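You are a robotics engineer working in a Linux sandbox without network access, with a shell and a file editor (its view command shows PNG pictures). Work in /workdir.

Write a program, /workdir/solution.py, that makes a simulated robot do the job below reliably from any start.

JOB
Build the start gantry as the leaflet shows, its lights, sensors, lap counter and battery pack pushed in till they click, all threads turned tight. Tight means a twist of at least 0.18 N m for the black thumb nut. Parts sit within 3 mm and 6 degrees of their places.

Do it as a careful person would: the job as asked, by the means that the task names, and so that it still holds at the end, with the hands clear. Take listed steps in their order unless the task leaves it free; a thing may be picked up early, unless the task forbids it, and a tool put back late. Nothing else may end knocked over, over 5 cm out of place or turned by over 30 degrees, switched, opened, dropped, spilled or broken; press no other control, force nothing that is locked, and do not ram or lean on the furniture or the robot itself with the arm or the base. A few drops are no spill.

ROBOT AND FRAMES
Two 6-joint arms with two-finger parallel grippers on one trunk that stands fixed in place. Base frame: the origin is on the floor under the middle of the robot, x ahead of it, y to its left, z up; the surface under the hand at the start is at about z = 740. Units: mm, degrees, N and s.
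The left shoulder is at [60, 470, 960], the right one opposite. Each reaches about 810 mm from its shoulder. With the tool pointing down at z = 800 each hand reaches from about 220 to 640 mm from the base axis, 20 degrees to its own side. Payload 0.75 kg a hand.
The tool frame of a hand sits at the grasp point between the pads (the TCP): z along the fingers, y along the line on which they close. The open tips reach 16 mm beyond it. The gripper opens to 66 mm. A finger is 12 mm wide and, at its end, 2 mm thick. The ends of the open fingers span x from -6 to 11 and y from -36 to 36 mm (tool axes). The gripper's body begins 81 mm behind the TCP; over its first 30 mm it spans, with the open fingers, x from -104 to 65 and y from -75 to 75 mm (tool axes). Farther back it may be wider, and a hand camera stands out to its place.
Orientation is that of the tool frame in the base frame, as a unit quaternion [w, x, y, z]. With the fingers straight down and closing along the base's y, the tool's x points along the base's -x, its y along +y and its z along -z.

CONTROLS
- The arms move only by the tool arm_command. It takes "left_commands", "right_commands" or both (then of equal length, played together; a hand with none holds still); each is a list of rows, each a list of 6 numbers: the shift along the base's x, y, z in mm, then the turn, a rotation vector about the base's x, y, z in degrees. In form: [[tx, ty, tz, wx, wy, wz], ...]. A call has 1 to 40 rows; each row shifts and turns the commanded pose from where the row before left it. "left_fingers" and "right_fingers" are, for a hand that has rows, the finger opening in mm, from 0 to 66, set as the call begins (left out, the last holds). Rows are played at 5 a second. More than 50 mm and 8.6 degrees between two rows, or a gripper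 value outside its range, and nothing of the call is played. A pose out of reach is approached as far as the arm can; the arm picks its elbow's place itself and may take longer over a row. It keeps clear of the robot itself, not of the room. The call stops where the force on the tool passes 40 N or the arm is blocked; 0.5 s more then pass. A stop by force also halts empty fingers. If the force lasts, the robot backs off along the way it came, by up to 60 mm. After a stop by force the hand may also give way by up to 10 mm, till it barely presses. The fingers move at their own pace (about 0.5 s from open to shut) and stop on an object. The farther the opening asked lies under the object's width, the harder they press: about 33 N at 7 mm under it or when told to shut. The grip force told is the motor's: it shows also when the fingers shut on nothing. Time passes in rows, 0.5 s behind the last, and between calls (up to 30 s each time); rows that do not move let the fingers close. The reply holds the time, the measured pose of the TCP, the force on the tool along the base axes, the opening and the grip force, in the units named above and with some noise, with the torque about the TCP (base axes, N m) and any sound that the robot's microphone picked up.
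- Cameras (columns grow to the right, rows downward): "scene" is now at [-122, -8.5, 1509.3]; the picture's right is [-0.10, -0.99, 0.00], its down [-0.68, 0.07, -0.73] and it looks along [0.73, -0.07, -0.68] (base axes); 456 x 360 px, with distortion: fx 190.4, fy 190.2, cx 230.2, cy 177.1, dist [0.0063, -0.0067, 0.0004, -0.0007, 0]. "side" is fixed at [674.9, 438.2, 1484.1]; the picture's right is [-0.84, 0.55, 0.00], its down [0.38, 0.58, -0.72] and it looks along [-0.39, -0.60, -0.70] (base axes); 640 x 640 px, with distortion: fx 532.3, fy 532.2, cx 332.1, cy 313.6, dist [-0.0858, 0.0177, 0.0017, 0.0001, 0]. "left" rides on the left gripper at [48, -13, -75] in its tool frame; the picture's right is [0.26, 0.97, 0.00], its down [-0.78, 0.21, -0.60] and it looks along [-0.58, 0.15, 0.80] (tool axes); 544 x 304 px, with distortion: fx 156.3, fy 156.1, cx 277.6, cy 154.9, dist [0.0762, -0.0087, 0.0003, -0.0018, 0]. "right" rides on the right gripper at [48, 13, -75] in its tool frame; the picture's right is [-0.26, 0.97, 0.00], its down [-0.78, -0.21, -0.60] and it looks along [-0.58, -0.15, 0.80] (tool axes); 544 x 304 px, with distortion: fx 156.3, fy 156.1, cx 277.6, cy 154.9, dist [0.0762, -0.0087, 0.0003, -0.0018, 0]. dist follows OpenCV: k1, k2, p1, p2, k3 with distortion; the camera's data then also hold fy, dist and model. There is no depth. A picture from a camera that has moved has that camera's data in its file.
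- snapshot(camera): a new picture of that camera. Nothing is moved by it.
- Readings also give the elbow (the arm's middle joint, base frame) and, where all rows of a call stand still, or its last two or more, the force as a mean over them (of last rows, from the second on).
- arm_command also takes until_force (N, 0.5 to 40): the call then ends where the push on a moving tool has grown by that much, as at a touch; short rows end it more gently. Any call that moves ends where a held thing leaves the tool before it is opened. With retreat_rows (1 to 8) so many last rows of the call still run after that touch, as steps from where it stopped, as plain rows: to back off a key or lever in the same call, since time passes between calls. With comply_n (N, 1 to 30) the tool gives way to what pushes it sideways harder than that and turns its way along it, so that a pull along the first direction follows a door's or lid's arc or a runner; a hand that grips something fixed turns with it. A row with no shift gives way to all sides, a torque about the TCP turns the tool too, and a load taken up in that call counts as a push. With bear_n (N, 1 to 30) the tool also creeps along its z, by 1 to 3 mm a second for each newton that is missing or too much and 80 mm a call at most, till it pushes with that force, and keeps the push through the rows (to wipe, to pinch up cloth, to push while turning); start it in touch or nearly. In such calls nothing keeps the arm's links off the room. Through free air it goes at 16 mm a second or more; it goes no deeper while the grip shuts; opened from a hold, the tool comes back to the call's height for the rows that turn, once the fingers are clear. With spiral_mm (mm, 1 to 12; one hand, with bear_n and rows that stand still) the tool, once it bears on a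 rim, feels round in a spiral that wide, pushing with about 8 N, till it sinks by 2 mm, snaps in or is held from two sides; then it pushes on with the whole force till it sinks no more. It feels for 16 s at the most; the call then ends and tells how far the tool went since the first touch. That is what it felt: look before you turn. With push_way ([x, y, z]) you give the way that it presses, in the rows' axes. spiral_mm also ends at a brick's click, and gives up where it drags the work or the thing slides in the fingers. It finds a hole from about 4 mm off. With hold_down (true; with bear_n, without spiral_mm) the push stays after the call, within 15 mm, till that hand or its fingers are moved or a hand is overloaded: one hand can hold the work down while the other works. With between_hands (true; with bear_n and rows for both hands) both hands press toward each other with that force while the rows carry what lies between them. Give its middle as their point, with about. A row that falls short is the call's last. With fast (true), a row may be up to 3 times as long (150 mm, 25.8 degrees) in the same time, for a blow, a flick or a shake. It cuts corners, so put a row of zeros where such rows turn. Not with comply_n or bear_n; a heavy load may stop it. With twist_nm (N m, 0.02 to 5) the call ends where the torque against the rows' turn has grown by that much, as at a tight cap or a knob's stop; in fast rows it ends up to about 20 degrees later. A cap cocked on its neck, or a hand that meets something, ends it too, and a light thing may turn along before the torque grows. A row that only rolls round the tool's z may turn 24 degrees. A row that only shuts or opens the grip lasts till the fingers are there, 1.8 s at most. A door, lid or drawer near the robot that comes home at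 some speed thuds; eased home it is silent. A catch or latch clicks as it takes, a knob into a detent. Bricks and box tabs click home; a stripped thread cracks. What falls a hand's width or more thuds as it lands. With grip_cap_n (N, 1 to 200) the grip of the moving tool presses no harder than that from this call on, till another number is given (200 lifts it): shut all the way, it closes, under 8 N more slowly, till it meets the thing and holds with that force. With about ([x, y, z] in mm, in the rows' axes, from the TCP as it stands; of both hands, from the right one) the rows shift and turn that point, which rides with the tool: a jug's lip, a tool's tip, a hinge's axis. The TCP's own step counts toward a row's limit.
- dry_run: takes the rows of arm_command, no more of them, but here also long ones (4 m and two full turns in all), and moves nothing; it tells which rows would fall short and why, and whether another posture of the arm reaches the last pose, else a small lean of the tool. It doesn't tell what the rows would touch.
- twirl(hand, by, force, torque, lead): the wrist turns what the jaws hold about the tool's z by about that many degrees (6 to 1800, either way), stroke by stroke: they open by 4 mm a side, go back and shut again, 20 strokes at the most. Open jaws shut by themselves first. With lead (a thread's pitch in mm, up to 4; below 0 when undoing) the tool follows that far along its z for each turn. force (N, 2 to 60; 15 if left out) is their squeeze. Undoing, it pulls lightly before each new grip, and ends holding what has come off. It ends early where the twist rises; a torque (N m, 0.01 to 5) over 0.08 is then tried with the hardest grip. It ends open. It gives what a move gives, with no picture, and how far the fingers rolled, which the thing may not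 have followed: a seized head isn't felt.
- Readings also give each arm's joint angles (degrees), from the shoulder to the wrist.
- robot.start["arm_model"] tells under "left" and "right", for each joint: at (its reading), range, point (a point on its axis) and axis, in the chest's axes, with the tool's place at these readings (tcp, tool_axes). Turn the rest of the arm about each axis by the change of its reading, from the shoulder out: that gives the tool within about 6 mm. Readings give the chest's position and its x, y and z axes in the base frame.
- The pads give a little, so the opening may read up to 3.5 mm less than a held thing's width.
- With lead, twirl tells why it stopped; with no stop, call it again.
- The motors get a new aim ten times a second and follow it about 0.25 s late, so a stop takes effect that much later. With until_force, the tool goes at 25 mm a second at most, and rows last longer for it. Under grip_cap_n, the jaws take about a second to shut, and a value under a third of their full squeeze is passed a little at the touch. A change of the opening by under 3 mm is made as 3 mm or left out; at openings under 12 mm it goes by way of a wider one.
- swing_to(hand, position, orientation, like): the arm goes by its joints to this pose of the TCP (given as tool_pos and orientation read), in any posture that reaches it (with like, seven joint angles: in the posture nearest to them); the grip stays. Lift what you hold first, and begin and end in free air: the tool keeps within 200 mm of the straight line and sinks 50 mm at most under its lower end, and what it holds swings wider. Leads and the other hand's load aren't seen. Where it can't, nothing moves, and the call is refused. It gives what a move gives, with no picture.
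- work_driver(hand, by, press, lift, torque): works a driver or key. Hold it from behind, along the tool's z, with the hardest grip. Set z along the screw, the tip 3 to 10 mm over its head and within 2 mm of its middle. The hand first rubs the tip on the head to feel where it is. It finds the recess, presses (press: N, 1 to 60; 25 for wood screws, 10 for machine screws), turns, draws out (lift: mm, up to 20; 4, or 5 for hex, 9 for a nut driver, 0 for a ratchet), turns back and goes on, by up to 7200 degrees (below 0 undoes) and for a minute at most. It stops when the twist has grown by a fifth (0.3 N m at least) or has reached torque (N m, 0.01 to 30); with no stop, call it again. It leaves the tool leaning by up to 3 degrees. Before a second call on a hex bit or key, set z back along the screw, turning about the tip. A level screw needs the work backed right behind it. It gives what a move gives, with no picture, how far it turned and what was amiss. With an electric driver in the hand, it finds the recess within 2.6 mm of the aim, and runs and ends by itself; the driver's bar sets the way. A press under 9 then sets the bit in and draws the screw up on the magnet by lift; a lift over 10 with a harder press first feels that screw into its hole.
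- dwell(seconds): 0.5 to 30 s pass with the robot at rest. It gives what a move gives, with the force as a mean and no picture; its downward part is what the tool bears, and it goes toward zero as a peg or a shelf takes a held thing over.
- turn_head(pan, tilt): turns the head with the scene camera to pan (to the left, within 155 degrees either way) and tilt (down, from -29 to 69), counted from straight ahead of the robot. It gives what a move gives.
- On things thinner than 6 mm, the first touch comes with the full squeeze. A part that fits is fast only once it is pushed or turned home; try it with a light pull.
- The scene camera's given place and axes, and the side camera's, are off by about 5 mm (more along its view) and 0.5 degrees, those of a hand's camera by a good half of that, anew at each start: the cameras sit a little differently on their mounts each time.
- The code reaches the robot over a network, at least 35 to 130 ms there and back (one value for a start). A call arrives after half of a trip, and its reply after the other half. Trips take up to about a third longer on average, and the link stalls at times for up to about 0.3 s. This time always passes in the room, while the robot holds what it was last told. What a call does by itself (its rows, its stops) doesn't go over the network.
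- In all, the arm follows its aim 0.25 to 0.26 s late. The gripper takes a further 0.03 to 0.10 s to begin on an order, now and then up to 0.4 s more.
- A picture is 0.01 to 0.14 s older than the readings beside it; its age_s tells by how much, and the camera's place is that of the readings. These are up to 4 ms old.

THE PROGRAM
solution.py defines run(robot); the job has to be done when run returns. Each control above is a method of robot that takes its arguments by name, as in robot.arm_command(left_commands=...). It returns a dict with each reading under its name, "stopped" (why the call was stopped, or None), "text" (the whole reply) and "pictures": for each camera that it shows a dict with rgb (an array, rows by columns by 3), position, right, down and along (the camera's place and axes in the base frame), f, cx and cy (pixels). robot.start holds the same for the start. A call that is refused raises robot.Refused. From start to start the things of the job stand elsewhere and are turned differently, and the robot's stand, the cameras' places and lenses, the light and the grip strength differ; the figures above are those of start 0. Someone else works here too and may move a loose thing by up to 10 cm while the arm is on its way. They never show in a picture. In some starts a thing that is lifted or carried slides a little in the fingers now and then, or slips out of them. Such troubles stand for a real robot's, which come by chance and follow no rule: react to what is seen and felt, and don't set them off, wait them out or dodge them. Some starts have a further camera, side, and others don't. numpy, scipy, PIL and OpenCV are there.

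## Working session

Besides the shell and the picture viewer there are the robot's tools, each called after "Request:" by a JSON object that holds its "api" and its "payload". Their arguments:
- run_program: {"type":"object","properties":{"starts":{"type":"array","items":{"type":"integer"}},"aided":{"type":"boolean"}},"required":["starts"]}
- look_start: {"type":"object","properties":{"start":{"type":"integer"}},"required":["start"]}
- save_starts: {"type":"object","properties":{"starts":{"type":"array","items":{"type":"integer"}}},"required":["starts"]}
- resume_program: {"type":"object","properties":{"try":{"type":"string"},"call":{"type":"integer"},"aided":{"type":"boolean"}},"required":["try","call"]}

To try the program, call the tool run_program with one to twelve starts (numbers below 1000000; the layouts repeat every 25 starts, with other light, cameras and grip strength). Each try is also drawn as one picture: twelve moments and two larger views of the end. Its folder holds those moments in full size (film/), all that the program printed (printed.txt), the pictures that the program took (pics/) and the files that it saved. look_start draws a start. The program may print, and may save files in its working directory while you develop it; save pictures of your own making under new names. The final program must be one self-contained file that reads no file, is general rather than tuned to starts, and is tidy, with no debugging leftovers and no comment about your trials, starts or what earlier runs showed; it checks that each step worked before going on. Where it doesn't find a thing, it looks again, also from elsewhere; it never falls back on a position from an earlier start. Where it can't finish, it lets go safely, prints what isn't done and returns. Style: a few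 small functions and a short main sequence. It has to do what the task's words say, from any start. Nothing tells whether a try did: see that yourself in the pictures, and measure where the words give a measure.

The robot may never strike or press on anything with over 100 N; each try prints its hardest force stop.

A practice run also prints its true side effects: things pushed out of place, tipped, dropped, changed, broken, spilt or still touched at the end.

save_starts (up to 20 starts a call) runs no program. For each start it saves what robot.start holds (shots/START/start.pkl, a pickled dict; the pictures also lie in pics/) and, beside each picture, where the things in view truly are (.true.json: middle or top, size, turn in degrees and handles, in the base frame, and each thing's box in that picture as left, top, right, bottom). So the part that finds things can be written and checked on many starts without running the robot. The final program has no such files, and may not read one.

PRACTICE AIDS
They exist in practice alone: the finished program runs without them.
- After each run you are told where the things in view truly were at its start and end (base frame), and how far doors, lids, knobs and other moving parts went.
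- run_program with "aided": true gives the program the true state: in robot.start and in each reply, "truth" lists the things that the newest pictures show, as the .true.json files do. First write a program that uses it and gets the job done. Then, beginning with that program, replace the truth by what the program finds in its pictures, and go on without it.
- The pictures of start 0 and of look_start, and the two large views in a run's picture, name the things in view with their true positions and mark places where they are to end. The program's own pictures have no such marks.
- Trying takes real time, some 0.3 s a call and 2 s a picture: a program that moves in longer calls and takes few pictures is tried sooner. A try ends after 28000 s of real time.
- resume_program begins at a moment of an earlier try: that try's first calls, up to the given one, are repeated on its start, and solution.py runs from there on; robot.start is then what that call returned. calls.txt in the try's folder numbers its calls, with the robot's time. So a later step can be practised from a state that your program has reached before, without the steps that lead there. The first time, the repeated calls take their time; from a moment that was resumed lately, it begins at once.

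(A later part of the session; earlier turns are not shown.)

```bash
cd /workdir/dev; cat src/h_*.py src/i_*.py
```

```text
# ---------------------------------------------------------------- finding the parts

SURE = 0.8  # the quality from which a pose is trusted


def fit(world, things, views, frame, spread, reaches=(4, 3, 2), others=()):
    """The motion that lays the things' edges on the pictures' (spread about the frame), and how well they agree."""
    others = world.things(*things) + list(others)
    backdrops = [seen_by(view, others) + view.fingers for view in views]

    def motion(x):
        return frame @ pose(x[:3], rot(x[3:])) @ inv(frame)

    def arrange(x):
        moved = [(thing.shape, motion(x) @ thing.T) for thing in things]
        return [seen_by(view, moved) + backdrop for view, backdrop in zip(views, backdrops)]

    x, _, counts = fit_edges(views, arrange, range(len(things)), spread, reaches, 2.0)
    return motion(x), counts.prod(1).sum() / (counts[:, 0].sum() + 8)


def resting(shape, turns, places):
    """Poses with these turns and their origins over these places, let down on the table."""
    lowest = (shape.points @ turns.swapaxes(-1, -2))[..., 2].min(-1)
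    return pose(places * [1, 1, 0] + np.multiply.outer(TABLE - lowest, Z), turns)


def guesses(sort, place, aloft, count=2500):
    """Random poses in which a part lies or stands with a spot of its colour over the place, or at it if aloft."""
    rng = np.random.default_rng(0)
    turns = np.array([align(up, Z) for up, _ in sort.rests])[rng.integers(len(sort.rests), size=count)]
    turns, dots = rot(np.outer(rng.uniform(0, 360, count), Z)) @ turns, rng.choice(sort.patch, count)
    shown = (turns[:, 2] * sort.shape.normals[dots]).sum(1) > 0.3
    turns, places = turns[shown], (place - (turns @ sort.shape.dots[dots, :, None])[..., 0])[shown]
    lowest = resting(sort.shape, turns, places)
    return shifted(lowest, np.outer(np.maximum(places[:, 2] - lowest[:, 2, 3], 0) * aloft, Z))


def gatherings(world, sort, views, places, pixels, top):
    """Those of a grid of places, up to that height, where the pictures agree on a small patch of the sort's colour."""
    votes = np.array([cv2.remap(view.evidence[sort.colour], at, None, cv2.INTER_NEAREST) for view, at in zip(views, pixels)])
    ayes, noes = (np.maximum(s * votes, 0).sum(0, np.float32).reshape(places.shape[:3]) for s in (1, -1))
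    votes = 100 * (ayes - 0.3 * noes) / (ayes + noes + 100)
    votes = cv2.GaussianBlur(votes, (0, 0), 1) - 1.7 * cv2.GaussianBlur(np.maximum(votes, 0), (0, 0), 6)
    behind, aside, _ = np.moveaxis(apply(inv(world.leaflet.T), places), -1, 0)
    votes[((behind > -5) & (np.abs(aside) < 220)) | (places[..., 2] > TABLE + top)] = 0
    votes[((places < world.bounds[0] + [-45, 25, 0]) | (places > world.bounds[1] - 25))[..., :2].any(-1)] = 0
    found = []
    while len(found) < 4 * sort.count and votes.max() > 3:
        found.append(places.reshape(-1, 3)[votes.argmax()])
        votes[np.linalg.norm((places[:, :, 0] - found[-1])[..., :2], axis=-1) < 22] = 0
    return found


def clearest(views, place, count):
    """The views that show a place from nearest."""
    views = [view for view in views if view.inside(view.project(place), 8)
             and np.isinf(cast(view.fingers, unit(apply(inv(view.camera), [place])))[0][0])]
    return sorted(views, key=lambda view: np.linalg.norm(view.camera[:3, 3] - place))[:count]


def propped(world, part, T):
    """Whether a part at this pose may rest on something other than the table."""
    feet = apply(T, part.shape.dots[::8]) * [1, 1, 0] + (TABLE + 2) * Z
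    return crowding(feet[None], np.zeros(len(feet)), world.things(part), 2.0)[0] > 0


def unrest(world, part, T):
    """How far a part at this pose is sunk into the table, or floats over it with nothing to bear it."""
    height, dots = apply(T, part.shape.points)[:, 2].min() - TABLE, apply(T, part.shape.dots)
    borne = height > 0 and crowding(dots[None], np.zeros(len(dots)), world.things(part), 4.0)[0] > 0
    return 0 if borne else abs(min(height, 10))


def polish(world, part, T, views, sway=6):
    """A pose near T that fits the pictures' edges, and how well it does."""
    sort, middle, known, results = part.sort, apply(T, part.shape.middle), part.T, []
    if len(sort.spins) > 4 and angle(T[:3, 2], Z) % 170 > 10:
        T = T @ sort.spins[(T @ sort.spins)[:, 2, 0].argmax()]
    ups = np.array([T[:3, :3] @ up for up, _ in sort.rests])
    turns = [align(up, Z) @ T[:3, :3] for up in ups if up[2] > ups[:, 2].max() - 0.04]
    free = propped(world, part, T)
    for part.T in [T] if free else [resting(part.shape, turn, middle - turn @ part.shape.middle) for turn in turns]:
        motion, agreement = fit(world, [part], views, pose(middle), [3, 3, 3, sway, sway, 6] if free else [3, 3, 1, 0.6, 0.6, 6])
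        results.append((motion @ part.T, agreement - 0.04 * max(unrest(world, part, motion @ part.T) - 1.5, 0)))
    part.T = known
    return max(results, key=lambda result: result[1])


def appraise(world, part, results, views):
    """The qualities of (pose, agreement of its edges) pairs, their colours counted in."""
    scores, seen = np.hstack([match(part.shape, T[None], views, 1, world.things(part) + [(part.shape, T)]) for T, _ in results])
    return np.array([agreement for _, agreement in results]) + 0.5 * scores / (seen.max() + 20)


def alike(sort, poses, T):
    """Which of the poses are turned much as T is."""
    return (poses[:, :3, 2] @ T[:3, 2] > 0.8) & ((poses[:, :3, 0] @ T[:3, 0] > 0.9) | (len(sort.spins) > 1))


def oddness(sort, poses):
    return sort.habit * (poses[:, 2, :3] @ sort.rests[0][0] < 0.9)


def flips(sort, T):
    """The poses in which a part would show much the same patch of its colour as at T."""
    centre = pose(np.percentile(sort.shape.dots[sort.patch], [10, 90], axis=0).mean(0))
    axes = [Z] if sort is BEAMS else [X, Y, Z] if len(sort.spins) == 1 else [X]
    return T @ centre @ pose(R=rot(180 * np.array(axes))) @ inv(centre)


def candidates(sort, place, views, aloft):
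    """A few unlike poses, on the table or aloft, that put the part's colours where the pictures show them; the best first."""
    poses, starts = guesses(sort, place, aloft), []
    scores = match(sort.shape, poses, views, 3)[0]
    scores -= 2 * scores.max() * oddness(sort, poses)
    while len(starts) < 5 and np.isfinite(scores.max()):
        starts.append(poses[scores.argmax()])
        scores[alike(sort, poses, starts[-1])] = -np.inf
    return list(climb(sort.shape, np.array(starts), views, [4, 4, 4, 10, 10, 10] if aloft else [4, 4, 0, 0, 0, 8], 8, 16))


def locate(world, part, place, views):
    """The quality of the pose that best explains the pictures with the part's colour about here, that pose, and whether
    it is beyond doubt."""
    sort, views = part.sort, clearest(views, place, 4)
    if not views:
        return 0, None, False
    poses = candidates(sort, place, views, False)
    if propped(world, part, poses[0]):
        poses += candidates(sort, place, views, True)
    results = [polish(world, part, T, views) for T in poses]
    best = results[appraise(world, part, results, views).argmax()][0]
    results += [polish(world, part, T, views) for T in flips(sort, best)]
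    poses = np.array([T for T, _ in results])
    qualities = appraise(world, part, results, views) - oddness(sort, poses)
    quality, T = qualities.max(), poses[qualities.argmax()]
    rivals = qualities[~alike(sort, poses, T)]
    NOTE('    locate', sort.name, len(views), qualities, rivals)
    clear = (rivals < quality - 2.2 / part.shape.radius).all() and len(views) > 1 + 2 * propped(world, part, T)
    return quality, T, clear and quality > SURE


def search(world, parts, views, low, high):
    """Give the parts the poses that the pictures show between two corners. Returns those missing or in doubt."""
    for part in parts:
        part.T, part.quality = None, 0
    fallen = any(part.losses for part in parts)
    heights = TABLE + np.array([12, 19, 29, 41, 82] + [57, 112] * fallen)
    places = grid(np.arange(low[0], high[0], 4), np.arange(low[1], high[1], 4), heights)
    pixels, doubtful = [np.float32(view.project(places)).reshape(len(places), -1, 2) for view in views], []
    for sort in [sort for sort in SORTS if any(part.sort is sort for part in parts)]:
        sought, found = [part for part in parts if part.sort is sort], []
        for view in views:
            view.explain(seen_by(view, world.things()) + view.fingers)
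        for place in gatherings(world, sort, views, places, pixels, 120 if fallen or sort is POSTS else 60):
            if sum(quality > SURE for quality, *_ in found) < len(sought):
                found.append(locate(world, sought[0], place, views))
        NOTE('  found', sort.name, [(round(float(q), 2), int(sure), *apply(T, sort.shape.middle).round().astype(int).tolist()) for q, T, sure in found if T is not None])
        for quality, T, sure in sorted(found, key=lambda entry: -entry[0]):
            if sought and quality > 0.4 and all(np.linalg.norm(part.middle - apply(T, sort.shape.middle)) > 16
                                                for part in world.parts if part.T is not None):
                part = sought.pop()
                part.T, part.quality = T, quality
                doubtful += [part] * (not sure)
        doubtful += sought
    return doubtful


def find(world, parts, near=None):
    """Find the parts: round the place `near` first, then all over the table, with closer looks where there is doubt."""
    views = []
    for turn in range(near is None, 4):
        if turn:
            views += survey(world, views)
            if turn == 1 and near is None:
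                place_fixtures(world, views)
            low, high = world.bounds - [[45], [0]]
        else:
            for offset in [0, 70 * Y, -70 * Y]:
                views += filter(None, [look_at(world, near * [1, 1, 0] + TABLE * Z + offset, 210, 65, views)])
            low, high = near - 150, near + 150
        parts = search(world, parts, views, low, high)
        for _ in range(3):
            places = [part.middle for part in parts if part.T is not None]
            closer = list(filter(None, [look_at(world, place, 150, 50, clearest(views, place, 3)) for place in places]))
            if closer:
                views += closer
                parts = search(world, parts, views, low, high)
        parts = [part for part in parts if part.quality < (0.7 if turn < 2 else 0.4)]
        if not parts:
            return
    raise Trouble('not found: ' + ', '.join(part.sort.name for part in parts))


def place_fixtures(world, views):
    """Fit the holder and the leaflet to the hands' pictures."""
    for thing in (world.holder, world.leaflet):
        near = clearest(views, thing.T[:3, 3] + 20 * Z, 5)
        motion, agreement = fit(world, [thing], near, pose(thing.T[:3, 3]), [10, 15, 0.3, 0.1, 0.1, 3], (12, 6, 3))
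        if agreement > 0.35:
            thing.T = motion @ thing.T


def find_base(world):
    """Find the base again after it has been shifted."""
    views, steps = [], np.random.default_rng(0).uniform(-1, 1, (1500, 6)) * [110, 110, 0, 0, 0, 25]
    for _ in range(3):
        views += filter(None, [look_at(world, world.base.T[:3, 3], 280, 60, views)])
        if not views:
            break
        poses = nudged(world.base.T, steps)
        poses = poses[np.argsort(-match(BLURRED_BASE, poses, views, 4)[0])[:5]]
        world.move_base(climb(BLURRED_BASE, poses, views, [8, 8, 0, 0, 0, 3], 12)[0])
        motion, agreement = fit(world, [world.base], views, world.base.T, [6, 6, 1, 0.3, 0.3, 2], (6, 4, 2))
        NOTE('  base', agreement, world.base.T[:3, 3])
        if agreement > 0.5:
            return world.move_base(motion @ world.base.T)
    raise Lost(world.base)


# ---------------------------------------------------------------- planning the grasps

SLACK = 9.0    # how much wider than a part the fingers open
REGRASP = 3.0  # the cost of setting a part down and taking it anew
DEPOTS = [(300, 0), (390, 0), (300, 110), (300, -110), (330, 240), (450, 260), (300, -230), (330, -500), (500, -300)]


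def grasps(sort):
    """The ways to hold a part: its poses in the tool's frame, the widths held, and their costs."""
    options = []
    for point, axis, width, cost in sort.holds:
        for sign, swing, depth in grid([1, -1], np.arange(0, 360, 15), [3, 7, 13]).reshape(-1, 3):
            y, z = sign * axis, rot(swing * axis) @ np.cross(axis, np.roll(axis.round(), 1))
            tool = pose(point, np.column_stack([np.cross(y, z), y, z])) @ pose(depth * Z - TIPS)
            options.append((inv(tool), width, cost + 0.012 * (13 - depth) ** 2))
    grips, widths, costs = map(np.array, zip(*options))
    free = crowding(hand_at(inv(grips), widths + SLACK), HAND[:, 3], [(sort.shape, pose())], 1) < 1
    return grips[free], widths[free], costs[free]


def raised(tools, height):
    """The tools moved up as steeply as fingers on both sides of a part allow."""
    return shifted(tools, height * unit(Z - tools[..., :3, 1] * tools[..., 2:3, 1]))


def effort(arm, tools, openings, things=None):
    """The cost of bringing the tool down to each pose. Without the things it is a quick estimate."""
    costs, shape = np.full(tools.shape[:-2], np.inf), tools.shape[:-2]
    fair = (tools[..., 2, 2] < -0.15) & (np.abs(tools[..., 2, 1]) < (0.65 if things else 0.14))
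    tools, openings = tools[fair], np.broadcast_to(openings, shape)[fair]
    if not len(tools):
        return costs
    q, sights = arm.flaws.joints(tools), unit(tools[:, :3, :3] @ arm.flaws.mount[:3, 3])
    cost = strain(q) + 2 * (1 + tools[:, 2, 2]) + 1.5 * (1 - sights[:, 2]) + 10 * tools[:, 2, 1] ** 2
    floor = pinch((tools[:, 2, :3] @ HAND[:, :3].T + tools[:, 2, 3:] - HAND[:, 3]).min(1) - TABLE, 5)
    if things:
        cost[floor > BLOCKED] = np.inf
        for height in (0, 12, 26, 45):
            left = np.flatnonzero(cost < 3 * BLOCKED)
            if len(left):
                q = arm.flaws.joints(raised(tools[left], height))
                cost[left] += strain(q) / 4 + risk(arm, np.nan_to_num(q), openings[left], things, 5) * (0.4 if height else 1)
        for failure in arm.world.failures:
            cost += 3 * np.exp(-((difference(tools, failure) / 25) ** 2).sum(1))
    costs[fair] = cost if things else cost + floor + 0.7
    return costs


def placements(world, part):
    """Poses in which the part may be set down on free bits of the table, and their costs."""
    sort, things = part.sort, world.things(part) + world.room[:-1] + [(TRUNK, pose())]
    low, high = world.bounds
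    spots = grid(np.arange(low[0] + 40, high[0] - 60, 12), np.arange(low[1] + 60, high[1] - 60, 12), TABLE + 5).reshape(-1, 3)
    behind, aside, _ = apply(inv(world.leaflet.T), spots).T
    spots = spots[(behind < 0) | (np.abs(aside) > 230)]
    narrow = crowding(spots[:, None], np.full(1, 18.0), things, 70)
    spots = [spots[np.argmin(narrow + (np.linalg.norm(spots[:, :2] - depot, axis=1) / 110) ** 2)] for depot in DEPOTS]
    poses, costs = [], []
    for up, cost in sort.rests:
        for k, spot in enumerate(spots * int(cost < NEVER)):
            turns = rot(np.outer(np.arange(0, 360 / len(sort.spins) if abs(up[2]) == 1 else 360, 45) + 15 * (k % 3), Z)) @ align(up, Z)
            poses += list(resting(part.shape, turns, spot - turns @ part.shape.middle))
            costs += [cost] * len(turns)
    dots = apply(np.array(poses), part.shape.dots[::6])
    return np.array(poses), REGRASP + np.array(costs) + 4 * crowding(dots, np.zeros(dots.shape[1]), things, 18)


def grasp_costs(world, sort, T, ways, things=None):
    """The cost of each of the ways to hold a part at that pose, for one arm after the other."""
    grips, widths, wear = ways
    tools = (T @ sort.spins)[:, None] @ inv(grips)
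    return np.concatenate([effort(arm, tools, widths + SLACK, things).min(0) + wear / 2 for arm in world.arms])


def plan(world, part, goal, coming=()):
    """The first move on the cheapest way that brings the part to the goal, directly or by way of the table. With things
    `coming`, the way has to lead over a place that they will leave within reach.

    Returns the whole cost, the arm, the grip, the width held, and where to set the part down (None for the goal).
    """
    sort, things = part.sort, world.obstacles(part)
    grips, widths, wear = grasps(sort)
    carrier = [arm for arm in world.arms if arm.held]
    for arm in carrier:
        grips, widths, wear = np.vstack([grips, arm.grip[None]]), np.r_[widths, arm.width + 1], np.r_[wear, 0]

    def rate(T, things=None):
        return grasp_costs(world, sort, T, (grips, widths, wear), things)

    last = rate(goal, things)
    if carrier:
        first = np.full(len(last), np.inf)
        first[(world.arms.index(carrier[0]) + 1) * len(grips) - 1] = 0
    else:
        first = rate(part.T, things)
    cost, grasp, target = (first + last).min(), (first + last).argmin(), None
    if coming or cost > first.min() + last.min() + REGRASP + 2 or min(first[grasp], last[grasp]) < last[grasp] > BLOCKED:
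        poses, fees = placements(world, part)
        stops, exact = np.array([rate(T) for T in poses]), set()
        while True:
            route, cost = cheapest(first, stops, fees, last, int(bool(coming)))
            unsure = {stop for _, stop in route[:-1]} - exact
            if not unsure or np.isinf(cost):
                break
            for stop in unsure:
                stops[stop] = rate(poses[stop], things + list(coming))
            exact |= unsure
        grasp, target = route[0][0], poses[route[0][1]] if route[1:] else None
    return cost, world.arms[grasp // len(grips)], grips[grasp % len(grips)], widths[grasp % len(grips)], target


def cheapest(first, stops, fees, last, fewest):
    """The cheapest chain of (grasp, stop) pairs, given each grasp's cost at the start, at each stop and at the goal."""
    rests = [last]
    for _ in range(3):
        values = fees + (stops + rests[-1]).min(1)
        rests.append((stops + values[:, None]).min(0))
    count = fewest + int(np.argmin([(first + rest).min() for rest in rests[fewest:]]))
    route, grasp = [], (first + rests[count]).argmin()
    cost = (first + rests[count])[grasp]
    for rest in rests[:count][::-1]:
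        stop = (stops[:, grasp] + fees + (stops + rest).min(1)).argmin()
        route.append((grasp, stop))
        grasp = (stops[stop] + rest).argmin()
    return route + [(grasp, None)], cost
```

```bash
cd /workdir/dev; cat src/j_*.py
```

```text
# ---------------------------------------------------------------- fine moves

def joints_for(arm, tools):
    path = arm.flaws.joints(tools)
    if not np.isfinite(path).all():
        raise Trouble('a place is out of reach')
    return path


def approach(arm, tool, height):
    take_turn(arm)
    travel(arm, raised(tool, height))
    arm.relax()


def settle(arm, tool, leeway=1):
    """Bring the tool to a pose from above, each joint with a run-up that makes its friction known, and trim off the miss."""
    shares = np.array([1, 1, 1, 0.75, 0.5, 0.3, 0.15, 0, 0])[:, None]
    path = joints_for(arm, raised(tool, 11 * shares))
    arm.way = np.where(path[-1] - path[0] > -0.05, 1, -1)
    path -= shares * arm.way * np.maximum(0.35 - np.abs(path[-1] - path[0]), 0)
    for attempt in (1, 2, 3):
        arm.play(arm.eased(path, np.outer(np.sign(np.arange(len(path)) - 1.5), arm.way)))
        miss = difference(tool, arm.tool)
        NOTE('    settle', miss)
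        trim = arm.trim + (path[-1] - arm.q) / (arm.trims + 1.15)
        arm.trim, arm.trims = trim / max(np.abs(trim).max() / 2, 1), min(arm.trims + 1, 2)
        if (np.abs(miss) / [0.5, 0.5, 1.5, 0.6, 0.6, 0.4]).max() < attempt * leeway:
            break


def sink(arm, start, end):
    """Go on from a settled pose to a lower one."""
    step = difference(end, start)
    count = int(np.linalg.norm(step[:3]) / 2.5) + 1
    path = joints_for(arm, nudged(start, np.outer(np.r_[np.arange(1, count + 1) / count, 1], step)))
    arm.play(arm.eased(path, arm.way))


def wiggle(arm, tool):
    """Take the held part round a pose in a small spiral, twisting it to and fro, and come back to the pose."""
    phases = np.radians(np.arange(0, 810, 45))
    sizes = np.r_[np.linspace(1, 2.4, len(phases) - 2), 1, 0]
    steps = np.outer(np.cos(phases), [1, 0, 0, 0, 0, 0]) + np.outer(np.sin(phases), [0, 1, 0, 0, 0, 0])
    steps[:, 5] = min(25 / arm.held.shape.radius, 0.9) * (len(arm.held.sort.spins) <= 4) * np.sin(1.5 * phases)
    path = joints_for(arm, nudged(tool, sizes[:, None] * steps))
    ways = np.sign(np.diff(path, axis=0, prepend=path[-1:]))
    ways[:, 1], ways[-1] = arm.way[1], arm.way
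    arm.play(arm.eased(path, ways))
    NOTE('  wiggled', difference(arm.tool, tool), arm.force)


def best_spin(arm, part, T, grip, width):
    """Of the poses that look like T, the one in which the part is best reached with this grip."""
    poses = T @ part.sort.spins
    return poses[effort(arm, shifted(poses, Z) @ inv(grip), width + SLACK, arm.world.obstacles(part)).argmin()]


# ---------------------------------------------------------------- taking and setting down

def pick(arm, part, grip, width):
    """Take the part with that grip, after a last look at it."""
    world, sort = arm.world, part.sort
    part.T = best_spin(arm, part, part.T, grip, width)
    take_turn(arm)
    arm.fingers(min(width + 24, 66), 1)
    approach(arm, part.T @ inv(grip), 45)
    view = look(arm)
    view.explain(seen_by(view, world.things(part)) + view.fingers)
    T, agreement = polish(world, part, part.T, [view], 2.5)
    quality = appraise(world, part, [(T, agreement)], [view])[0]
    T = min(T @ sort.spins, key=lambda spun: np.abs(spun - part.T)[:3, :3].sum())
    NOTE('pick', sort.name, arm.name, 'lean', angle((T @ inv(grip))[:3, 2], -Z), agreement, quality, difference(T @ pose(part.shape.middle), part.T @ pose(part.shape.middle)))
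    if quality < max(0.65 - 0.12 * part.losses, 0.25):
        raise Lost(part)
    part.T, tool = T, T @ inv(grip)
    world.failures.append(tool)
    arm.fingers(width + SLACK, 1)
    settle(arm, raised(tool, 24))
    for height in (12, 0):
        sink(arm, raised(tool, height + 12), raised(tool, height))
        NOTE('  miss', difference(raised(tool, height), arm.tool))
        if np.linalg.norm(difference(raised(tool, height), arm.tool)[:3]) > 6.5:
            raise Lost(part)
    arm.fingers(0, 5)
    NOTE('  width', arm.width, width)
    if abs(arm.width + 1 - width) > 3.5:
        arm.fingers(width + SLACK)
        raise Lost(part)
    world.failures.pop()
    arm.held, arm.grip = part, pinched(inv(arm.tool) @ part.T, grip)
    glide(arm, shifted(arm.tool, 45 * Z), 8)


def pinched(found, planned):
    """The grip that results when the fingers square up and centre a part that they found at that pose."""
    turn = align(found[:3, :3] @ planned[1, :3].round(), Y)
    held = inv(planned) @ [*(TIPS - 7 * Z), 1]
    return pose((found @ held)[:3] * [1, 0, 1] - turn @ found[:3, :3] @ held[:3], turn @ found[:3, :3])


def check_grip(arm, view):
    """Fit the held part's pose in the hand to the picture. It may have slid, but a big slide has to be plain to see."""
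    part, pads = arm.held, arm.tool @ pose(TIPS - 7 * Z)
    held, results = inv(pads) @ arm.tool @ arm.grip, []
    slides = grid(np.arange(-8, 9, 2), 0, np.arange(-8, 11, 2), 0, np.arange(-40, 41, 5), 0).reshape(-1, 6)
    scores = match(part.shape, pads @ nudged(pose(), slides) @ held, [view], 2)[0]
    likeliest = slides[np.argmax(scores * (1 - np.linalg.norm(slides / [65, 1, 65, 1, 250, 1], axis=1)))]
    for slide in [pose(), nudged(pose(), likeliest), pose(5 * Z), *pose(R=rot(np.outer([-20, -10, 10, 20], Y)))]:
        part.T = pads @ slide @ held
        motion, quality = fit(arm.world, [part], [view], pads, [1.5, 0.4, 1.5, 0.6, 2.5, 0.6], (5, 3, 2))
        T = motion @ part.T
        edges = 1 + len(outline(view, seen_by(view, [(part.shape, T)]) + view.fingers, 0, 2.0)[0])
        if results:
            turn = np.linalg.norm(difference(T, results[0][1])[3:])
            quality = quality * min(edges / results[0][2], 1) ** 0.5 - 0.08 - 0.003 * turn
        results.append((quality, T, edges))
    NOTE('  grip', [round(float(results[0][0]), 2), round(float(max(r[0] for r in results[1:])), 2)], difference(inv(pads) @ max(results, key=lambda result: result[0])[1] @ inv(arm.grip) @ pose(TIPS - 7 * Z), pose()))
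    part.quality, part.T, _ = max(results, key=lambda result: result[0])
    arm.grip = inv(arm.tool) @ part.T


def shift_grip(arm):
    """Take the held part, which stands in its seat, a little higher up."""
    part, T, tool = arm.held, arm.tool @ arm.grip, raised(arm.tool, 3)
    part.T, arm.held = T, None
    arm.fingers(arm.width + 1 + SLACK, 4)
    settle(arm, tool)
    arm.fingers(0, 5)
    arm.held, arm.grip = part, inv(arm.tool) @ T


def let_go(arm, T):
    """Leave the held part at this pose: stop pushing, open the fingers and draw them away."""
    arm.held.T, arm.held = T, None
    arm.relax()
    arm.fingers(arm.width + 1 + SLACK, 4)
    glide(arm, raised(arm.tool, 35), 7)


def set_down(arm, T):
    """Put the held part on the table."""
    T = best_spin(arm, arm.held, T, arm.grip, arm.width)
    approach(arm, T @ inv(arm.grip), 30)
    check_grip(arm, look(arm))
    tool = T @ inv(arm.grip)
    settle(arm, raised(tool, 7), 4)
    sink(arm, raised(tool, 7), raised(tool, -3))
    NOTE('  down', difference(arm.tool, tool))
    if arm.tool[2, 3] > tool[2, 3] + 10:
        arm.world.failures.append(tool)
        raise Trouble(f'the {arm.held.sort.name} does not get down to the table')
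    let_go(arm, T)


def put_aside(arm):
    """Put the held part on the handiest free bit of the table."""
    poses, fees = placements(arm.world, arm.held)
    tools = poses[:, None] @ arm.held.sort.spins @ inv(arm.grip)
    set_down(arm, poses[np.argmin(fees + effort(arm, tools, arm.width + SLACK, arm.world.obstacles(arm.held)).min(1))])


# ---------------------------------------------------------------- putting in

def sight_gantry(arm, view, place):
    """The base's pose as this picture shows it, at its best round that place on it."""
    world = arm.world
    beams = [part for part in world.parts if part.seat is not None and part.sort is BEAMS]
    held = [(arm.held.shape, arm.tool @ arm.grip)] if arm.held else []
    frame = pose(apply(world.base.T, place))
    motion, agreement = fit(world, [world.base] + beams, [view], frame, [4, 4, 2, 0.5, 0.5, 1.5], (7, 4, 2, 2), held)
    NOTE('  gantry', agreement, difference(motion @ frame, frame))
    if agreement < 0.4:
        raise Lost(world.base)
    if beams:
        camera, view.camera = view.camera, inv(motion) @ view.camera
        held = [(shape, inv(motion) @ T) for shape, T in held]
        spread = [1.5, 1.5, 0.3, 0.05, 0.05, 0.4]
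        second, agreement = fit(world, beams if place[2] > 70 else [world.base], [view], frame, spread, (3, 2), held)
        NOTE('    then', agreement, difference(second @ frame, frame))
        view.camera, motion = camera, motion @ second
    base = motion @ world.base.T
    world.move_base(base, place)
    return base


def take_aim(arm, seat):
    """From a new picture: the held part's pose when it is in the seat, and how far above that its foot still is."""
    view = look(arm)
    check_grip(arm, view)
    goal, feet = sight_gantry(arm, view, seat[:3, 3]) @ seat, arm.held.shape.points
    misses = (apply(arm.held.T, feet) - apply(goal, feet))[feet[:, 2] < 0.5]
    NOTE('  aim', misses.mean(0), misses[:, 2].max(), difference(arm.held.T, goal)[3:], arm.force)
    return goal, misses[:, 2].max()


def feel_depth(arm, seat, depth):
    """How far the held nut is from where pictures show it: felt by resting it on the stud, beside its bore."""
    above = shifted(arm.world.base.T @ seat, (depth + 5) * Z + 5 * arm.tool[:3, 1]) @ inv(arm.grip)
    settle(arm, above, 2)
    sink(arm, above, shifted(above, -13 * Z))
    _, gap = take_aim(arm, seat)
    sight = arm.held.middle - (arm.tool @ arm.flaws.mount)[:3, 3]
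    NOTE('  depth', depth - gap)
    return sight / sight[2] * np.clip(depth - gap, -4, 4)


def enter(arm, seat, depth):
    """Feel the held part's foot into the seat, which is that deep. Returns the tool's poses: now, and with the part home."""
    part = arm.held
    approach(arm, arm.world.base.T @ seat @ inv(arm.grip), depth + 25)
    goal, _ = take_aim(arm, seat)
    if part.quality < 0.42 - 0.08 * part.losses:
        put_aside(arm)
        raise Lost(part)
    error = feel_depth(arm, seat, depth) if part.sort is NUTS else 0 * Z
    for offset in [0 * X, 0 * X, *[1.5 * level(azimuth) for azimuth in (0, 180, 90, 270)]]:
        settle(arm, shifted(goal, (depth + 4) * Z + offset - error) @ inv(arm.grip), 1.5)
        goal, _ = take_aim(arm, seat)
        above = shifted(goal, (depth + 4) * Z + offset - error) @ inv(arm.grip)
        if np.abs(difference(above, arm.tool)[[0, 1, 5]] / [1, 1, 0.5]).max() > 0.6:
            settle(arm, above)
        probe = shifted(above, -10.5 * Z)
        sink(arm, above, probe)
        NOTE('  probe', difference(arm.tool, probe), arm.force)
        if arm.tool[2, 3] - probe[2, 3] > 2.5 or part.sort is BEAMS:
            wiggle(arm, probe)
        goal, gap = take_aim(arm, seat)
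        if gap + error[2] < depth - 2:
            return probe, shifted(goal, -error) @ inv(arm.grip)
    arm.world.failures.append(goal @ inv(arm.grip))
    raise Trouble(f'the {part.sort.name} does not go in')


def feed(arm, tool, home):
    """Lower the held part from that pose of the tool till it is home, and work it loose where it sticks."""
    start = tool[2, 3] - home[2, 3]
    for height in np.linspace(start, -2, int(max(start, 0) / 6) + 2)[1:]:
        sink(arm, tool, shifted(home, height * Z))
        tool = shifted(home, height * Z)
        NOTE('  feed', height, difference(arm.tool, tool), arm.force)
        if arm.tool[2, 3] - tool[2, 3] > 3.7:
            wiggle(arm, tool)


def push(arm, home):
    """Push the held part straight down, harder and harder, till it clicks or the force is high."""
    q = joints_for(arm, home)
    give = -GIVE * np.degrees(jacobian(arm.side, q[0], (home @ arm.grip)[:3, 3])[2]) / 1000
    for force in range(6, 40, 5):
        if arm.clicked or np.linalg.norm(arm.force) > 34:
            break
        with suppress(Stopped):
            arm.play(arm.eased(q, arm.way) + np.outer([force - 2, force, force], give))
        NOTE('  push', force, difference(arm.tool, home), arm.force)
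        if arm.aim is None:
            break


def leave(arm, seat):
    arm.held.seat = seat
    let_go(arm, arm.world.base.T @ seat)


def inspect(arm, part):
    """The pose at which a new picture shows a part that has been put into its seat."""
    view = look(arm)
    sight_gantry(arm, view, part.seat[:3, 3])
    motion, agreement = fit(arm.world, [part], [view], part.T, [1.5, 1.5, 3, 1.5, 1.5, 1.5])
    NOTE('  left', agreement, difference(motion @ part.T, part.T))
    if agreement < 0.25:
        part.seat = None
        raise Lost(part)
    return motion @ part.T


def drive_in(arm, seat, depth, clicking):
    """Put the held part into the seat till it clicks or, if it has no catch, is seen to be home."""
    seat = inv(arm.world.base.T) @ best_spin(arm, arm.held, arm.world.base.T @ seat, arm.grip, arm.width)
    arm.clicked = False
    tool, home = enter(arm, seat, depth)
    for attempt in range(4):
        feed(arm, tool, home)
        if clicking and (arm.tool[2, 3] - home[2, 3] < depth - 5.5 or attempt > 1):
            push(arm, home)
        if clicking and arm.clicked:
            return leave(arm, seat)
        if clicking:
            arm.relax()
        goal, gap = take_aim(arm, seat)
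        if not clicking and gap < 3:
            return leave(arm, seat)
        NOTE('** not home', gap)
        if clicking and gap < 4.5 and attempt == 1:
            shift_grip(arm)
        home = goal @ inv(arm.grip)
        tool = shifted(home, (gap + 1) * Z)
        sink(arm, arm.tool, tool)
    arm.world.failures.append(home)
    raise Trouble(f'the {arm.held.sort.name} does not go home')


def click_in(arm, seat, depth):
    drive_in(arm, seat, depth, True)


def slide_in(arm, seat, depth):
    """Put in a part that goes home by its weight, and see that it stays there."""
    part = arm.held
    drive_in(arm, seat, depth, False)
    T = inspect(arm, part)
    if T[2, 3] > part.T[2, 3] + 3:
        part.seat, part.T = None, T
        raise Trouble(f'the {part.sort.name} is not home')


# ---------------------------------------------------------------- the nuts

TIGHT = 0.28  # N m on the wrist, its own friction included
ROUND_NUT = 48.0  # the opening at which the fingers turn freely round a nut


def stroke(arm, T, grip):
    """The turns of the nut, step by step, along the longest clockwise stroke that the hand can make with this grip."""
    turns = pose(R=rot(np.outer(np.arange(0, -720, -7.5), Z)))
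    q = arm.flaws.joints(T @ turns @ inv(grip))
    things = arm.world.obstacles(*[part for part in arm.world.parts if part.seat is not None])
    free = strain(q) + risk(arm, np.nan_to_num(q), ROUND_NUT, things, 12) < 1.3
    free[1:] &= np.abs(np.diff(q, axis=0)).max(1) < 20
    lengths = np.zeros(len(free) + 1, int)
    for i in reversed(range(len(free))):
        lengths[i] = free[i] * (lengths[i + 1] + 1)
    return turns[lengths.argmax():][:np.clip(lengths.max(), 1, 38)]


def start_nut(arm, seat, depth):
    """Set the held nut on its stud and turn it on, bearing down lightly, as far as the hand can."""
    turns = stroke(arm, arm.world.base.T @ seat, arm.grip)
    _, home = enter(arm, seat @ turns[0], depth)
    NOTE('  first stroke', len(turns))
    spin(arm, shifted(home, -4.5 * Z) @ arm.grip @ inv(turns[0]) @ turns @ inv(arm.grip))
    leave(arm, shifted(seat, -3 * Z))


def twist(arm):
    """The clockwise torque that the hand exerts."""
    return -arm.moment @ arm.tool[:3, 2]


def spin(arm, tools):
    """Turn the gripped nut along these poses of the tool, a bit at a time. Returns whether it has met resistance."""
    path = joints_for(arm, tools)
    for first in range(0, len(path), 4):
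        try:
            arm.follow(path[first:first + 4], twist_nm=0.11)
        except Stopped:
            NOTE('  stopped', first, twist(arm), arm.width, arm.force)
            return True
        NOTE('  turned', first, twist(arm), arm.width, arm.force, difference(arm.tool, tools[:first + 4][-1]))
        if twist(arm) > 0.16 or arm.width < 23:
            arm.relax()
            return True
    return False


def prove(arm, tools):
    """Turn the gripped nut on in small steps. Returns whether it is tight."""
    path = joints_for(arm, tools[:7])
    for q in (path[1:, None] * [[0.5], [1]] + path[:-1, None] * [[0.5], [0]]).reshape(-1, 6):
        arm.follow(q[None])
        NOTE('  step', twist(arm), arm.width, arm.force)
        if twist(arm) > TIGHT:
            arm.relax()
            return True
    return False


def tighten(world, nut):
    """Turn a nut down its stud, stroke by stroke, till it has proved tight in two fresh grips."""
    grips = [inv(pose(9.5 * Z, aimed(0, lean)) @ pose(8 * Z - TIPS)) for lean in (0, 10, -10, 20, -20, 30, -30, 40, -40)]
    arm, grip, turns = max(((arm, grip, stroke(arm, nut.T, grip)) for arm in world.arms for grip in grips),
                           key=lambda way: len(way[2]) * way[1][2, 2] ** 10)
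    NOTE('tighten', arm.name, angle(grip[2, :3], -Z), len(turns))
    take_turn(arm)
    arm.fingers(ROUND_NUT, 1)
    approach(arm, nut.T @ turns[0] @ inv(grip), 25)
    inspect(arm, nut)
    firm = 0
    for _ in range(600 // len(turns) + 10):
        tools = sight_gantry(arm, look(arm), nut.seat[:3, 3]) @ nut.seat @ turns @ inv(grip)
        settle(arm, tools[0], 3)
        arm.fingers(0, 4)
        if abs(arm.width - 25) > 3:
            arm.fingers(ROUND_NUT)
            raise Trouble('the fingers miss the thumb nut')
        firm = (firm + 1) * (prove if firm else spin)(arm, tools)
        arm.fingers(ROUND_NUT)
        if firm == 3:
            return glide(arm, raised(arm.tool, 35), 7)
        back = joints_for(arm, raised(tools, 11))[::-1]
        arm.follow(back[np.abs(back - arm.q).sum(1).argmin():])
    raise Trouble('the thumb nut does not get tight')
```

```bash
cd /workdir/dev; cat src/k_*.py; cat z0.py z2.py z4.py; cat build.sh seg.sh res.sh
```

```text
# ---------------------------------------------------------------- the job

# In the leaflet's order: the sort, the place of its foot on the base, how deep it enters there, and how it is put in.
STEPS = [(POSTS, (25, 150, 6), 19.6, slide_in), (POSTS, (25, -150, 6), 19.6, slide_in),
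         (BEAMS, (25, 0, 86), 26, slide_in),
         (NUTS, (25, 150, 108.5), 3.5, start_nut), (NUTS, (25, -150, 108.5), 3.5, start_nut),
         (SENSORS, (25, 88, 80), 22, click_in), (SENSORS, (25, -88, 80), 22, click_in),
         *[(sort, (25, y, 89), 13, click_in) for sort, y in zip(LAMPS, (40, 0, -40))],
         (COUNTERS, (-33, 140, 6), 10.5, click_in), (BATTERIES, (-33, -148, 6), 15.8, click_in)]


def get_ready(world):
    """Find the fixtures, learn the arms' flaws and find the parts, as far as that is still to do."""
    if world.bounds is None:
        for arm in world.arms:
            park(arm)
        overview(world)
    for arm in world.arms:
        if not arm.flaws.values.any():
            calibrate(arm)
    find(world, [part for part in world.parts if part.T is None])


def back_off(world):
    """After trouble: open empty fingers a little, and raise each hand that is low."""
    for arm in world.arms:
        if arm.tool[2, 3] < TABLE + 150:
            if not arm.held and 12 < arm.width < 56:
                arm.fingers(arm.width + 6)
            glide(arm, raised(arm.tool, 40), 7)


def regain(world):
    """Find again whatever has been lost."""
    if world.base.lost:
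        find_base(world)
        world.base.lost = False
    for part in world.parts:
        if part.lost:
            find(world, [part], None if part.T is None else part.middle)
            part.lost = False


def next_move(world, parts, seat, coming=()):
    """Make the next move that brings the handiest of the parts toward the seat. Returns the arm once it holds one, ready."""
    carriers = [arm for arm in world.arms if arm.held]
    if carriers and carriers[0].held not in parts:
        return put_aside(carriers[0])
    parts = [arm.held for arm in carriers] or parts
    plans = [plan(world, part, world.base.T @ seat, coming) for part in parts]
    best = int(np.argmin([entry[0] for entry in plans]))
    cost, arm, grip, width, stop = plans[best]
    NOTE('plan', parts[0].sort.name, cost, arm.name, width, None if stop is None else stop[:3, 3])
    if cost > 4 * BLOCKED and carriers:
        put_aside(carriers[0])
    elif cost > 4 * BLOCKED:
        raise Lost(parts[best], 'is out of reach')
    elif not carriers:
        pick(arm, parts[best], grip, width)
    elif stop is not None:
        set_down(arm, stop)
    else:
        return arm


def make_way(world):
    """Bring forward the loose parts that the gantry is going to put out of reach."""
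    gantry = [(sort.shape, world.base.T @ pose(place)) for sort, place, *_ in STEPS]
    for part in [part for part in world.parts if part.sort not in (POSTS, BEAMS)]:
        seat = next(pose(place) for sort, place, *_ in STEPS if sort is part.sort)
        now, later = (grasp_costs(world, part.sort, part.T, grasps(part.sort), world.obstacles(part) + coming).min()
                      for coming in ([], gantry))
        if any(arm.held is part for arm in world.arms) or later > BLOCKED > now:
            next_move(world, [part], seat, gantry)
            while any(arm.held for arm in world.arms):
                next_move(world, [part], seat, gantry)


def install(world, sort, place, depth, put_in):
    """Do one step of the leaflet, as far as that is still to do."""
    parts = [part for part in world.parts if part.sort is sort]
    for _ in range(10):
        seated = [part for part in parts if part.seat is not None and part.seat[1, 3] * place[1] >= 0]
        if seated:
            return tighten(world, seated[0]) if sort is NUTS else None
        arm = next_move(world, [part for part in parts if part.seat is None], pose(place))
        if arm:
            put_in(arm, pose(place), depth)
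    raise Trouble(f'there is no way to bring the {sort.name} to its place')


def clear_away(world):
    """Set down whatever is held, and take the hands clear."""
    for arm in world.arms:
        if arm.held:
            put_aside(arm)
    for arm in world.arms:
        park(arm)


def persist(world, action, *arguments):
    """Do something, and try it again after trouble. Returns the last trouble if all attempts fail."""
    failure = None
    for _ in range(8):
        try:
            if failure:
                back_off(world)
                if action is not clear_away:
                    regain(world)
            return action(world, *arguments)
        except (Trouble, ValueError, IndexError, cv2.error) as trouble:
            NOTE('** TROUBLE', trouble, '' if isinstance(trouble, Trouble) else traceback.format_exc())
            failure = str(trouble)
    return failure


def run(robot):
    world, steps = World(robot), list(STEPS)
    failure = persist(world, get_ready)
    if not failure:
        persist(world, make_way)
    while steps and not failure:
        failure = persist(world, install, *steps[0])
        steps = steps if failure else steps[1:]
    persist(world, clear_away)
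    if failure:
        print(f'Stopped because {failure}. Not done:', ', '.join(sort.name for sort, *_ in steps))
    else:
        print('The start gantry is built.')

import pickle,time,os,traceback
np.set_printoptions(precision=2,suppress=True,linewidth=170)
QUIET=('** zz',);TMAX=3500;LOG=[];NOTES=open('notes.txt','w',buffering=1);CLOCK=[None]
def save(): pickle.dump(LOG,open('log.pkl','wb'))
def state(w):
    return dict(bounds=w.bounds,room=w.room and [s.points for s,_ in w.room],fixed=[t.T for t in(w.base,w.holder,w.leaflet)],parts=[(p.T,p.seat) for p in w.parts],
      arms=[(a.flaws.values,a.aim,None if a.held is None else w.parts.index(a.held),a.grip,a.q,a.width) for a in w.arms],failures=list(w.failures))
def restore(robot,d):
    w=World(robot);w.bounds=d['bounds'];w.room=[(Shape(Solid(p,'white'),dots=20),pose()) for p in d['room']];w.failures=list(d.get('failures',[]))
    for t,T in zip((w.base,w.holder,w.leaflet),d['fixed']): t.T=T
    for p,(T,s) in zip(w.parts,d['parts']): p.T,p.seat=T,s
    for a,(v,aim,h,g,q,wd) in zip(w.arms,d['arms']): a.flaws=Flaws(a.name,v);a.aim=aim;a.held=None if h is None else w.parts[h];a.grip=g;a.q=q;a.width=wd
    return w
class Spy:
    def __init__(s,r): s.r,s.start,s.Refused,s.n,s.t=r,r.start,r.Refused,0,0;CLOCK[0]=s
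    def __getattr__(s,k):
        def f(**kw):
            s.n+=1;o=getattr(s.r,k)(**kw);s.t=o.get('t',s.t)
            if s.t>TMAX: raise RuntimeError('time cap')
            if k=='snapshot': s.pic=o['pictures'][kw['camera']];s.truth=o.get('truth');kw['camera']=='scene' and LOG.append(dict(kind='scene',pic=s.pic))
            elif k!='dry_run':
                for l in o['text'].split('\n'):
                    if not l.startswith(('left_','right_','t:','chest','head','truth')) and l.strip() and 'joints allow' not in l and 'stops so far' not in l: NOTE('      ||',l[:160])
            return o
        return f
_look=look
def look(arm):
    v=_look(arm);v.index=sum(e['kind']=='snap' for e in LOG);f=__import__('sys')._getframe(1);tag=f.f_code.co_name
    if tag not in('look_at','calibrate'): NOTE(' #',v.index,'call',arm.robot.n,'t',arm.robot.t)
    LOG.append(dict(kind='snap',cam=arm.name,tag=tag,pic={k:x for k,x in arm.robot.pic.items() if k!='rgb'},call=arm.robot.n,q=arm.q,width=arm.width,state=state(arm.world),t=arm.robot.t,truth=arm.robot.truth,seat=f.f_locals.get('seat')));return v
_cmd=Arm.command
def _logged(a,rows,**k):
    q0,aim=a.q,a.aim
    try: return _cmd(a,rows,**k)
    finally:
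        if aim is not None:
            for row in np.asarray(rows,float): aim=nudged(aim,row)
        by=[f.name for f in traceback.extract_stack()[-5:-1]]
        LOG.append(dict(kind='cmd',arm=a.name,q0=q0,q=a.q,aim=aim,n=len(rows),F=a.force,M=a.moment,stop=a.aim is None,k=k,t=a.robot.t,w=a.width,call=a.robot.n,by=by))
        if aim is not None and ('travel' in by or 'glide' in by):
            d=difference(chain(a.side,a.eased(a.q))[0][0],aim)
            if np.linalg.norm(d[:3])>25: NOTE('      * lag',a.name,d,a.q.round(),'t',a.robot.t)
Arm.command=_logged
def checkpoint(w,name):
    pickle.dump(state(w),open(f'state_{name}.pkl','wb'));NOTE('CHECKPOINT',name,'call',w.robot.n,'t',w.robot.t,'cpu %.0f'%time.process_time());save()
def run(robot):
    try: main(Spy(robot))
    except Exception: NOTES.write(traceback.format_exc());print(traceback.format_exc()[-600:])
    finally: save()
def NOTE(*a):
    s=' '.join(str('%.2f'%x if isinstance(x,(float,np.floating)) else np.round(x,1).tolist() if isinstance(x,np.ndarray) else x) for x in a)
    NOTES.write(s+'\n')
    if s.startswith('**') and not s.startswith(QUIET): print(s[:90],CLOCK[0] and CLOCK[0].t)
def SAY(*a): NOTE('**',*a)
import fcntl,ctypes,gc
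_find=find
def find(world,parts,near=None):
    f=None
    while near is None and f is None:
        fs=[open(f'/tmp/sem{i}','w') for i in range(4)]
        for g in fs:
            try: fcntl.flock(g,fcntl.LOCK_EX|fcntl.LOCK_NB);f=g;break
            except OSError: pass
        if f is None: __import__('select').select([],[],[],3)
    try: return _find(world,parts,near)
    finally:
        gc.collect();ctypes.CDLL('libc.so.6').malloc_trim(0)
        if f: f.close()
def main(robot):
    w=World(robot)
    e=persist(w,get_ready);checkpoint(w,'0')
    if e: return SAY('FAILED',e)
    persist(w,make_way)
    job(w,0)
def job(w,first):
    for i,step in list(enumerate(STEPS))[first:]:
        e=persist(w,install,*step)
        if e: SAY('FAILED',i,e);break
        checkpoint(w,str(i+1))
    persist(w,clear_away)

import sys
class Skip(Exception): pass
RNG=[None];DROPS={};SEED=1
def tighten(world,nut): pass
_follow=Arm.follow
def _dropping(a,path,**o):
    if a.held and sys._getframe(1).f_code.co_name=='travel' and DROPS.get(id(a.held),0)<1:
        P=apply(inv(a.world.base.T),apply(a.flaws.tools(path)@a.grip,a.held.shape.middle[None])[:,0])
        over=(np.abs(P[:,0])<75)&(np.abs(P[:,1])<195);wt=np.where(over,0.075,0.012)*(0.5 if a.held.sort is BEAMS else 1)
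        hits=np.flatnonzero(RNG[0].random(len(path))<wt)
        if len(hits):
            DROPS[id(a.held)]=1;_follow(a,path[:hits[0]+1]);NOTE('** DROP',a.held.sort.name,P[hits[0]].round())
            a.fingers(min(a.width+16,66),3);a.fingers(0,5);return
    _follow(a,path,**o)
Arm.follow=_dropping
_find2=find
def find(world,parts,near=None):
    k=sum(e['kind']=='snap' for e in LOG)
    try: _find2(world,parts,near)
    except Trouble as e:
        if 'not found' in str(e): NOTE('** MISSING snaps',k,sum(e['kind']=='snap' for e in LOG)-1);raise Skip(str(e))
        raise
    T=world.robot.truth or [];T=T if isinstance(T,list) else T['things']
    for p in parts:
        C=[x for x in T if p.sort.name.split()[0] in x['name'] and p.sort.name.split()[-1] in x['name']]
        x=min(C,key=lambda x:np.linalg.norm(p.middle-x['centre'])) if C else None
        NOTE('** refound',k,sum(e['kind']=='snap' for e in LOG)-k,p.quality,apply(inv(world.base.T),p.middle).round(),*([] if x is None else ['err %.0f'%np.linalg.norm(p.middle-x['centre']),'tilt %.0f/%d'%(angle(p.T[:3,2],Z),x['tilt'])]))
def main(robot):
    pic=robot.start['pictures']['scene'];key=tuple(round(pic[k],1) for k in('f','cx','cy'))
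    w=restore(robot,pickle.load(open(pickle.load(open('/workdir/dev/keys.pkl','rb'))[key]+'/state_0.pkl','rb')))
    RNG[0]=np.random.default_rng(int(pic['f']*1000)+SEED)
    for a in w.arms: a.read(robot.start);a.aim=None
    for a in w.arms: park(a)
    persist(w,make_way);checkpoint(w,'0')
    for i,step in enumerate(STEPS):
        try: e=persist(w,install,*step)
        except Skip as s: e=str(s)
        if e:
            SAY('FAILED',i,e)
            if i<3: break
            for p in w.parts:
                if p.lost or p.T is None: p.T,p.lost=pose([900,600,740]),False
            persist(w,clear_away)
        checkpoint(w,str(i+1))
    persist(w,clear_away)
QUIET=('** TROUBLE','** not home','** DROP','** refound')
#!/bin/bash
# build.sh [experiment files...]
cd /workdir/dev; cat src/[a-k]_*.py "$@" > ../solution.py; python -m py_compile ../solution.py
#!/bin/bash
# seg.sh RUN k : the notes of step k (between checkpoints k-1 and k)
awk -v k=$2 '/^CHECKPOINT/{n=$2+1; if($2==k) print; next} (n+0)==k' /workdir/runs/$1/notes.txt
#!/bin/bash
# res.sh RUN K [last] : builds a program that goes on from checkpoint K
cat > /tmp/zr.py <<F
def main(robot):
    w=restore(robot,pickle.load(open('/workdir/runs/$1/state_$2.pkl','rb')))
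    del STEPS[${3:-12}:]
    job(w,$2)
F
./build.sh z0.py z2.py /tmp/zr.py; grep "CHECKPOINT $2 " /workdir/runs/$1/notes.txt
```

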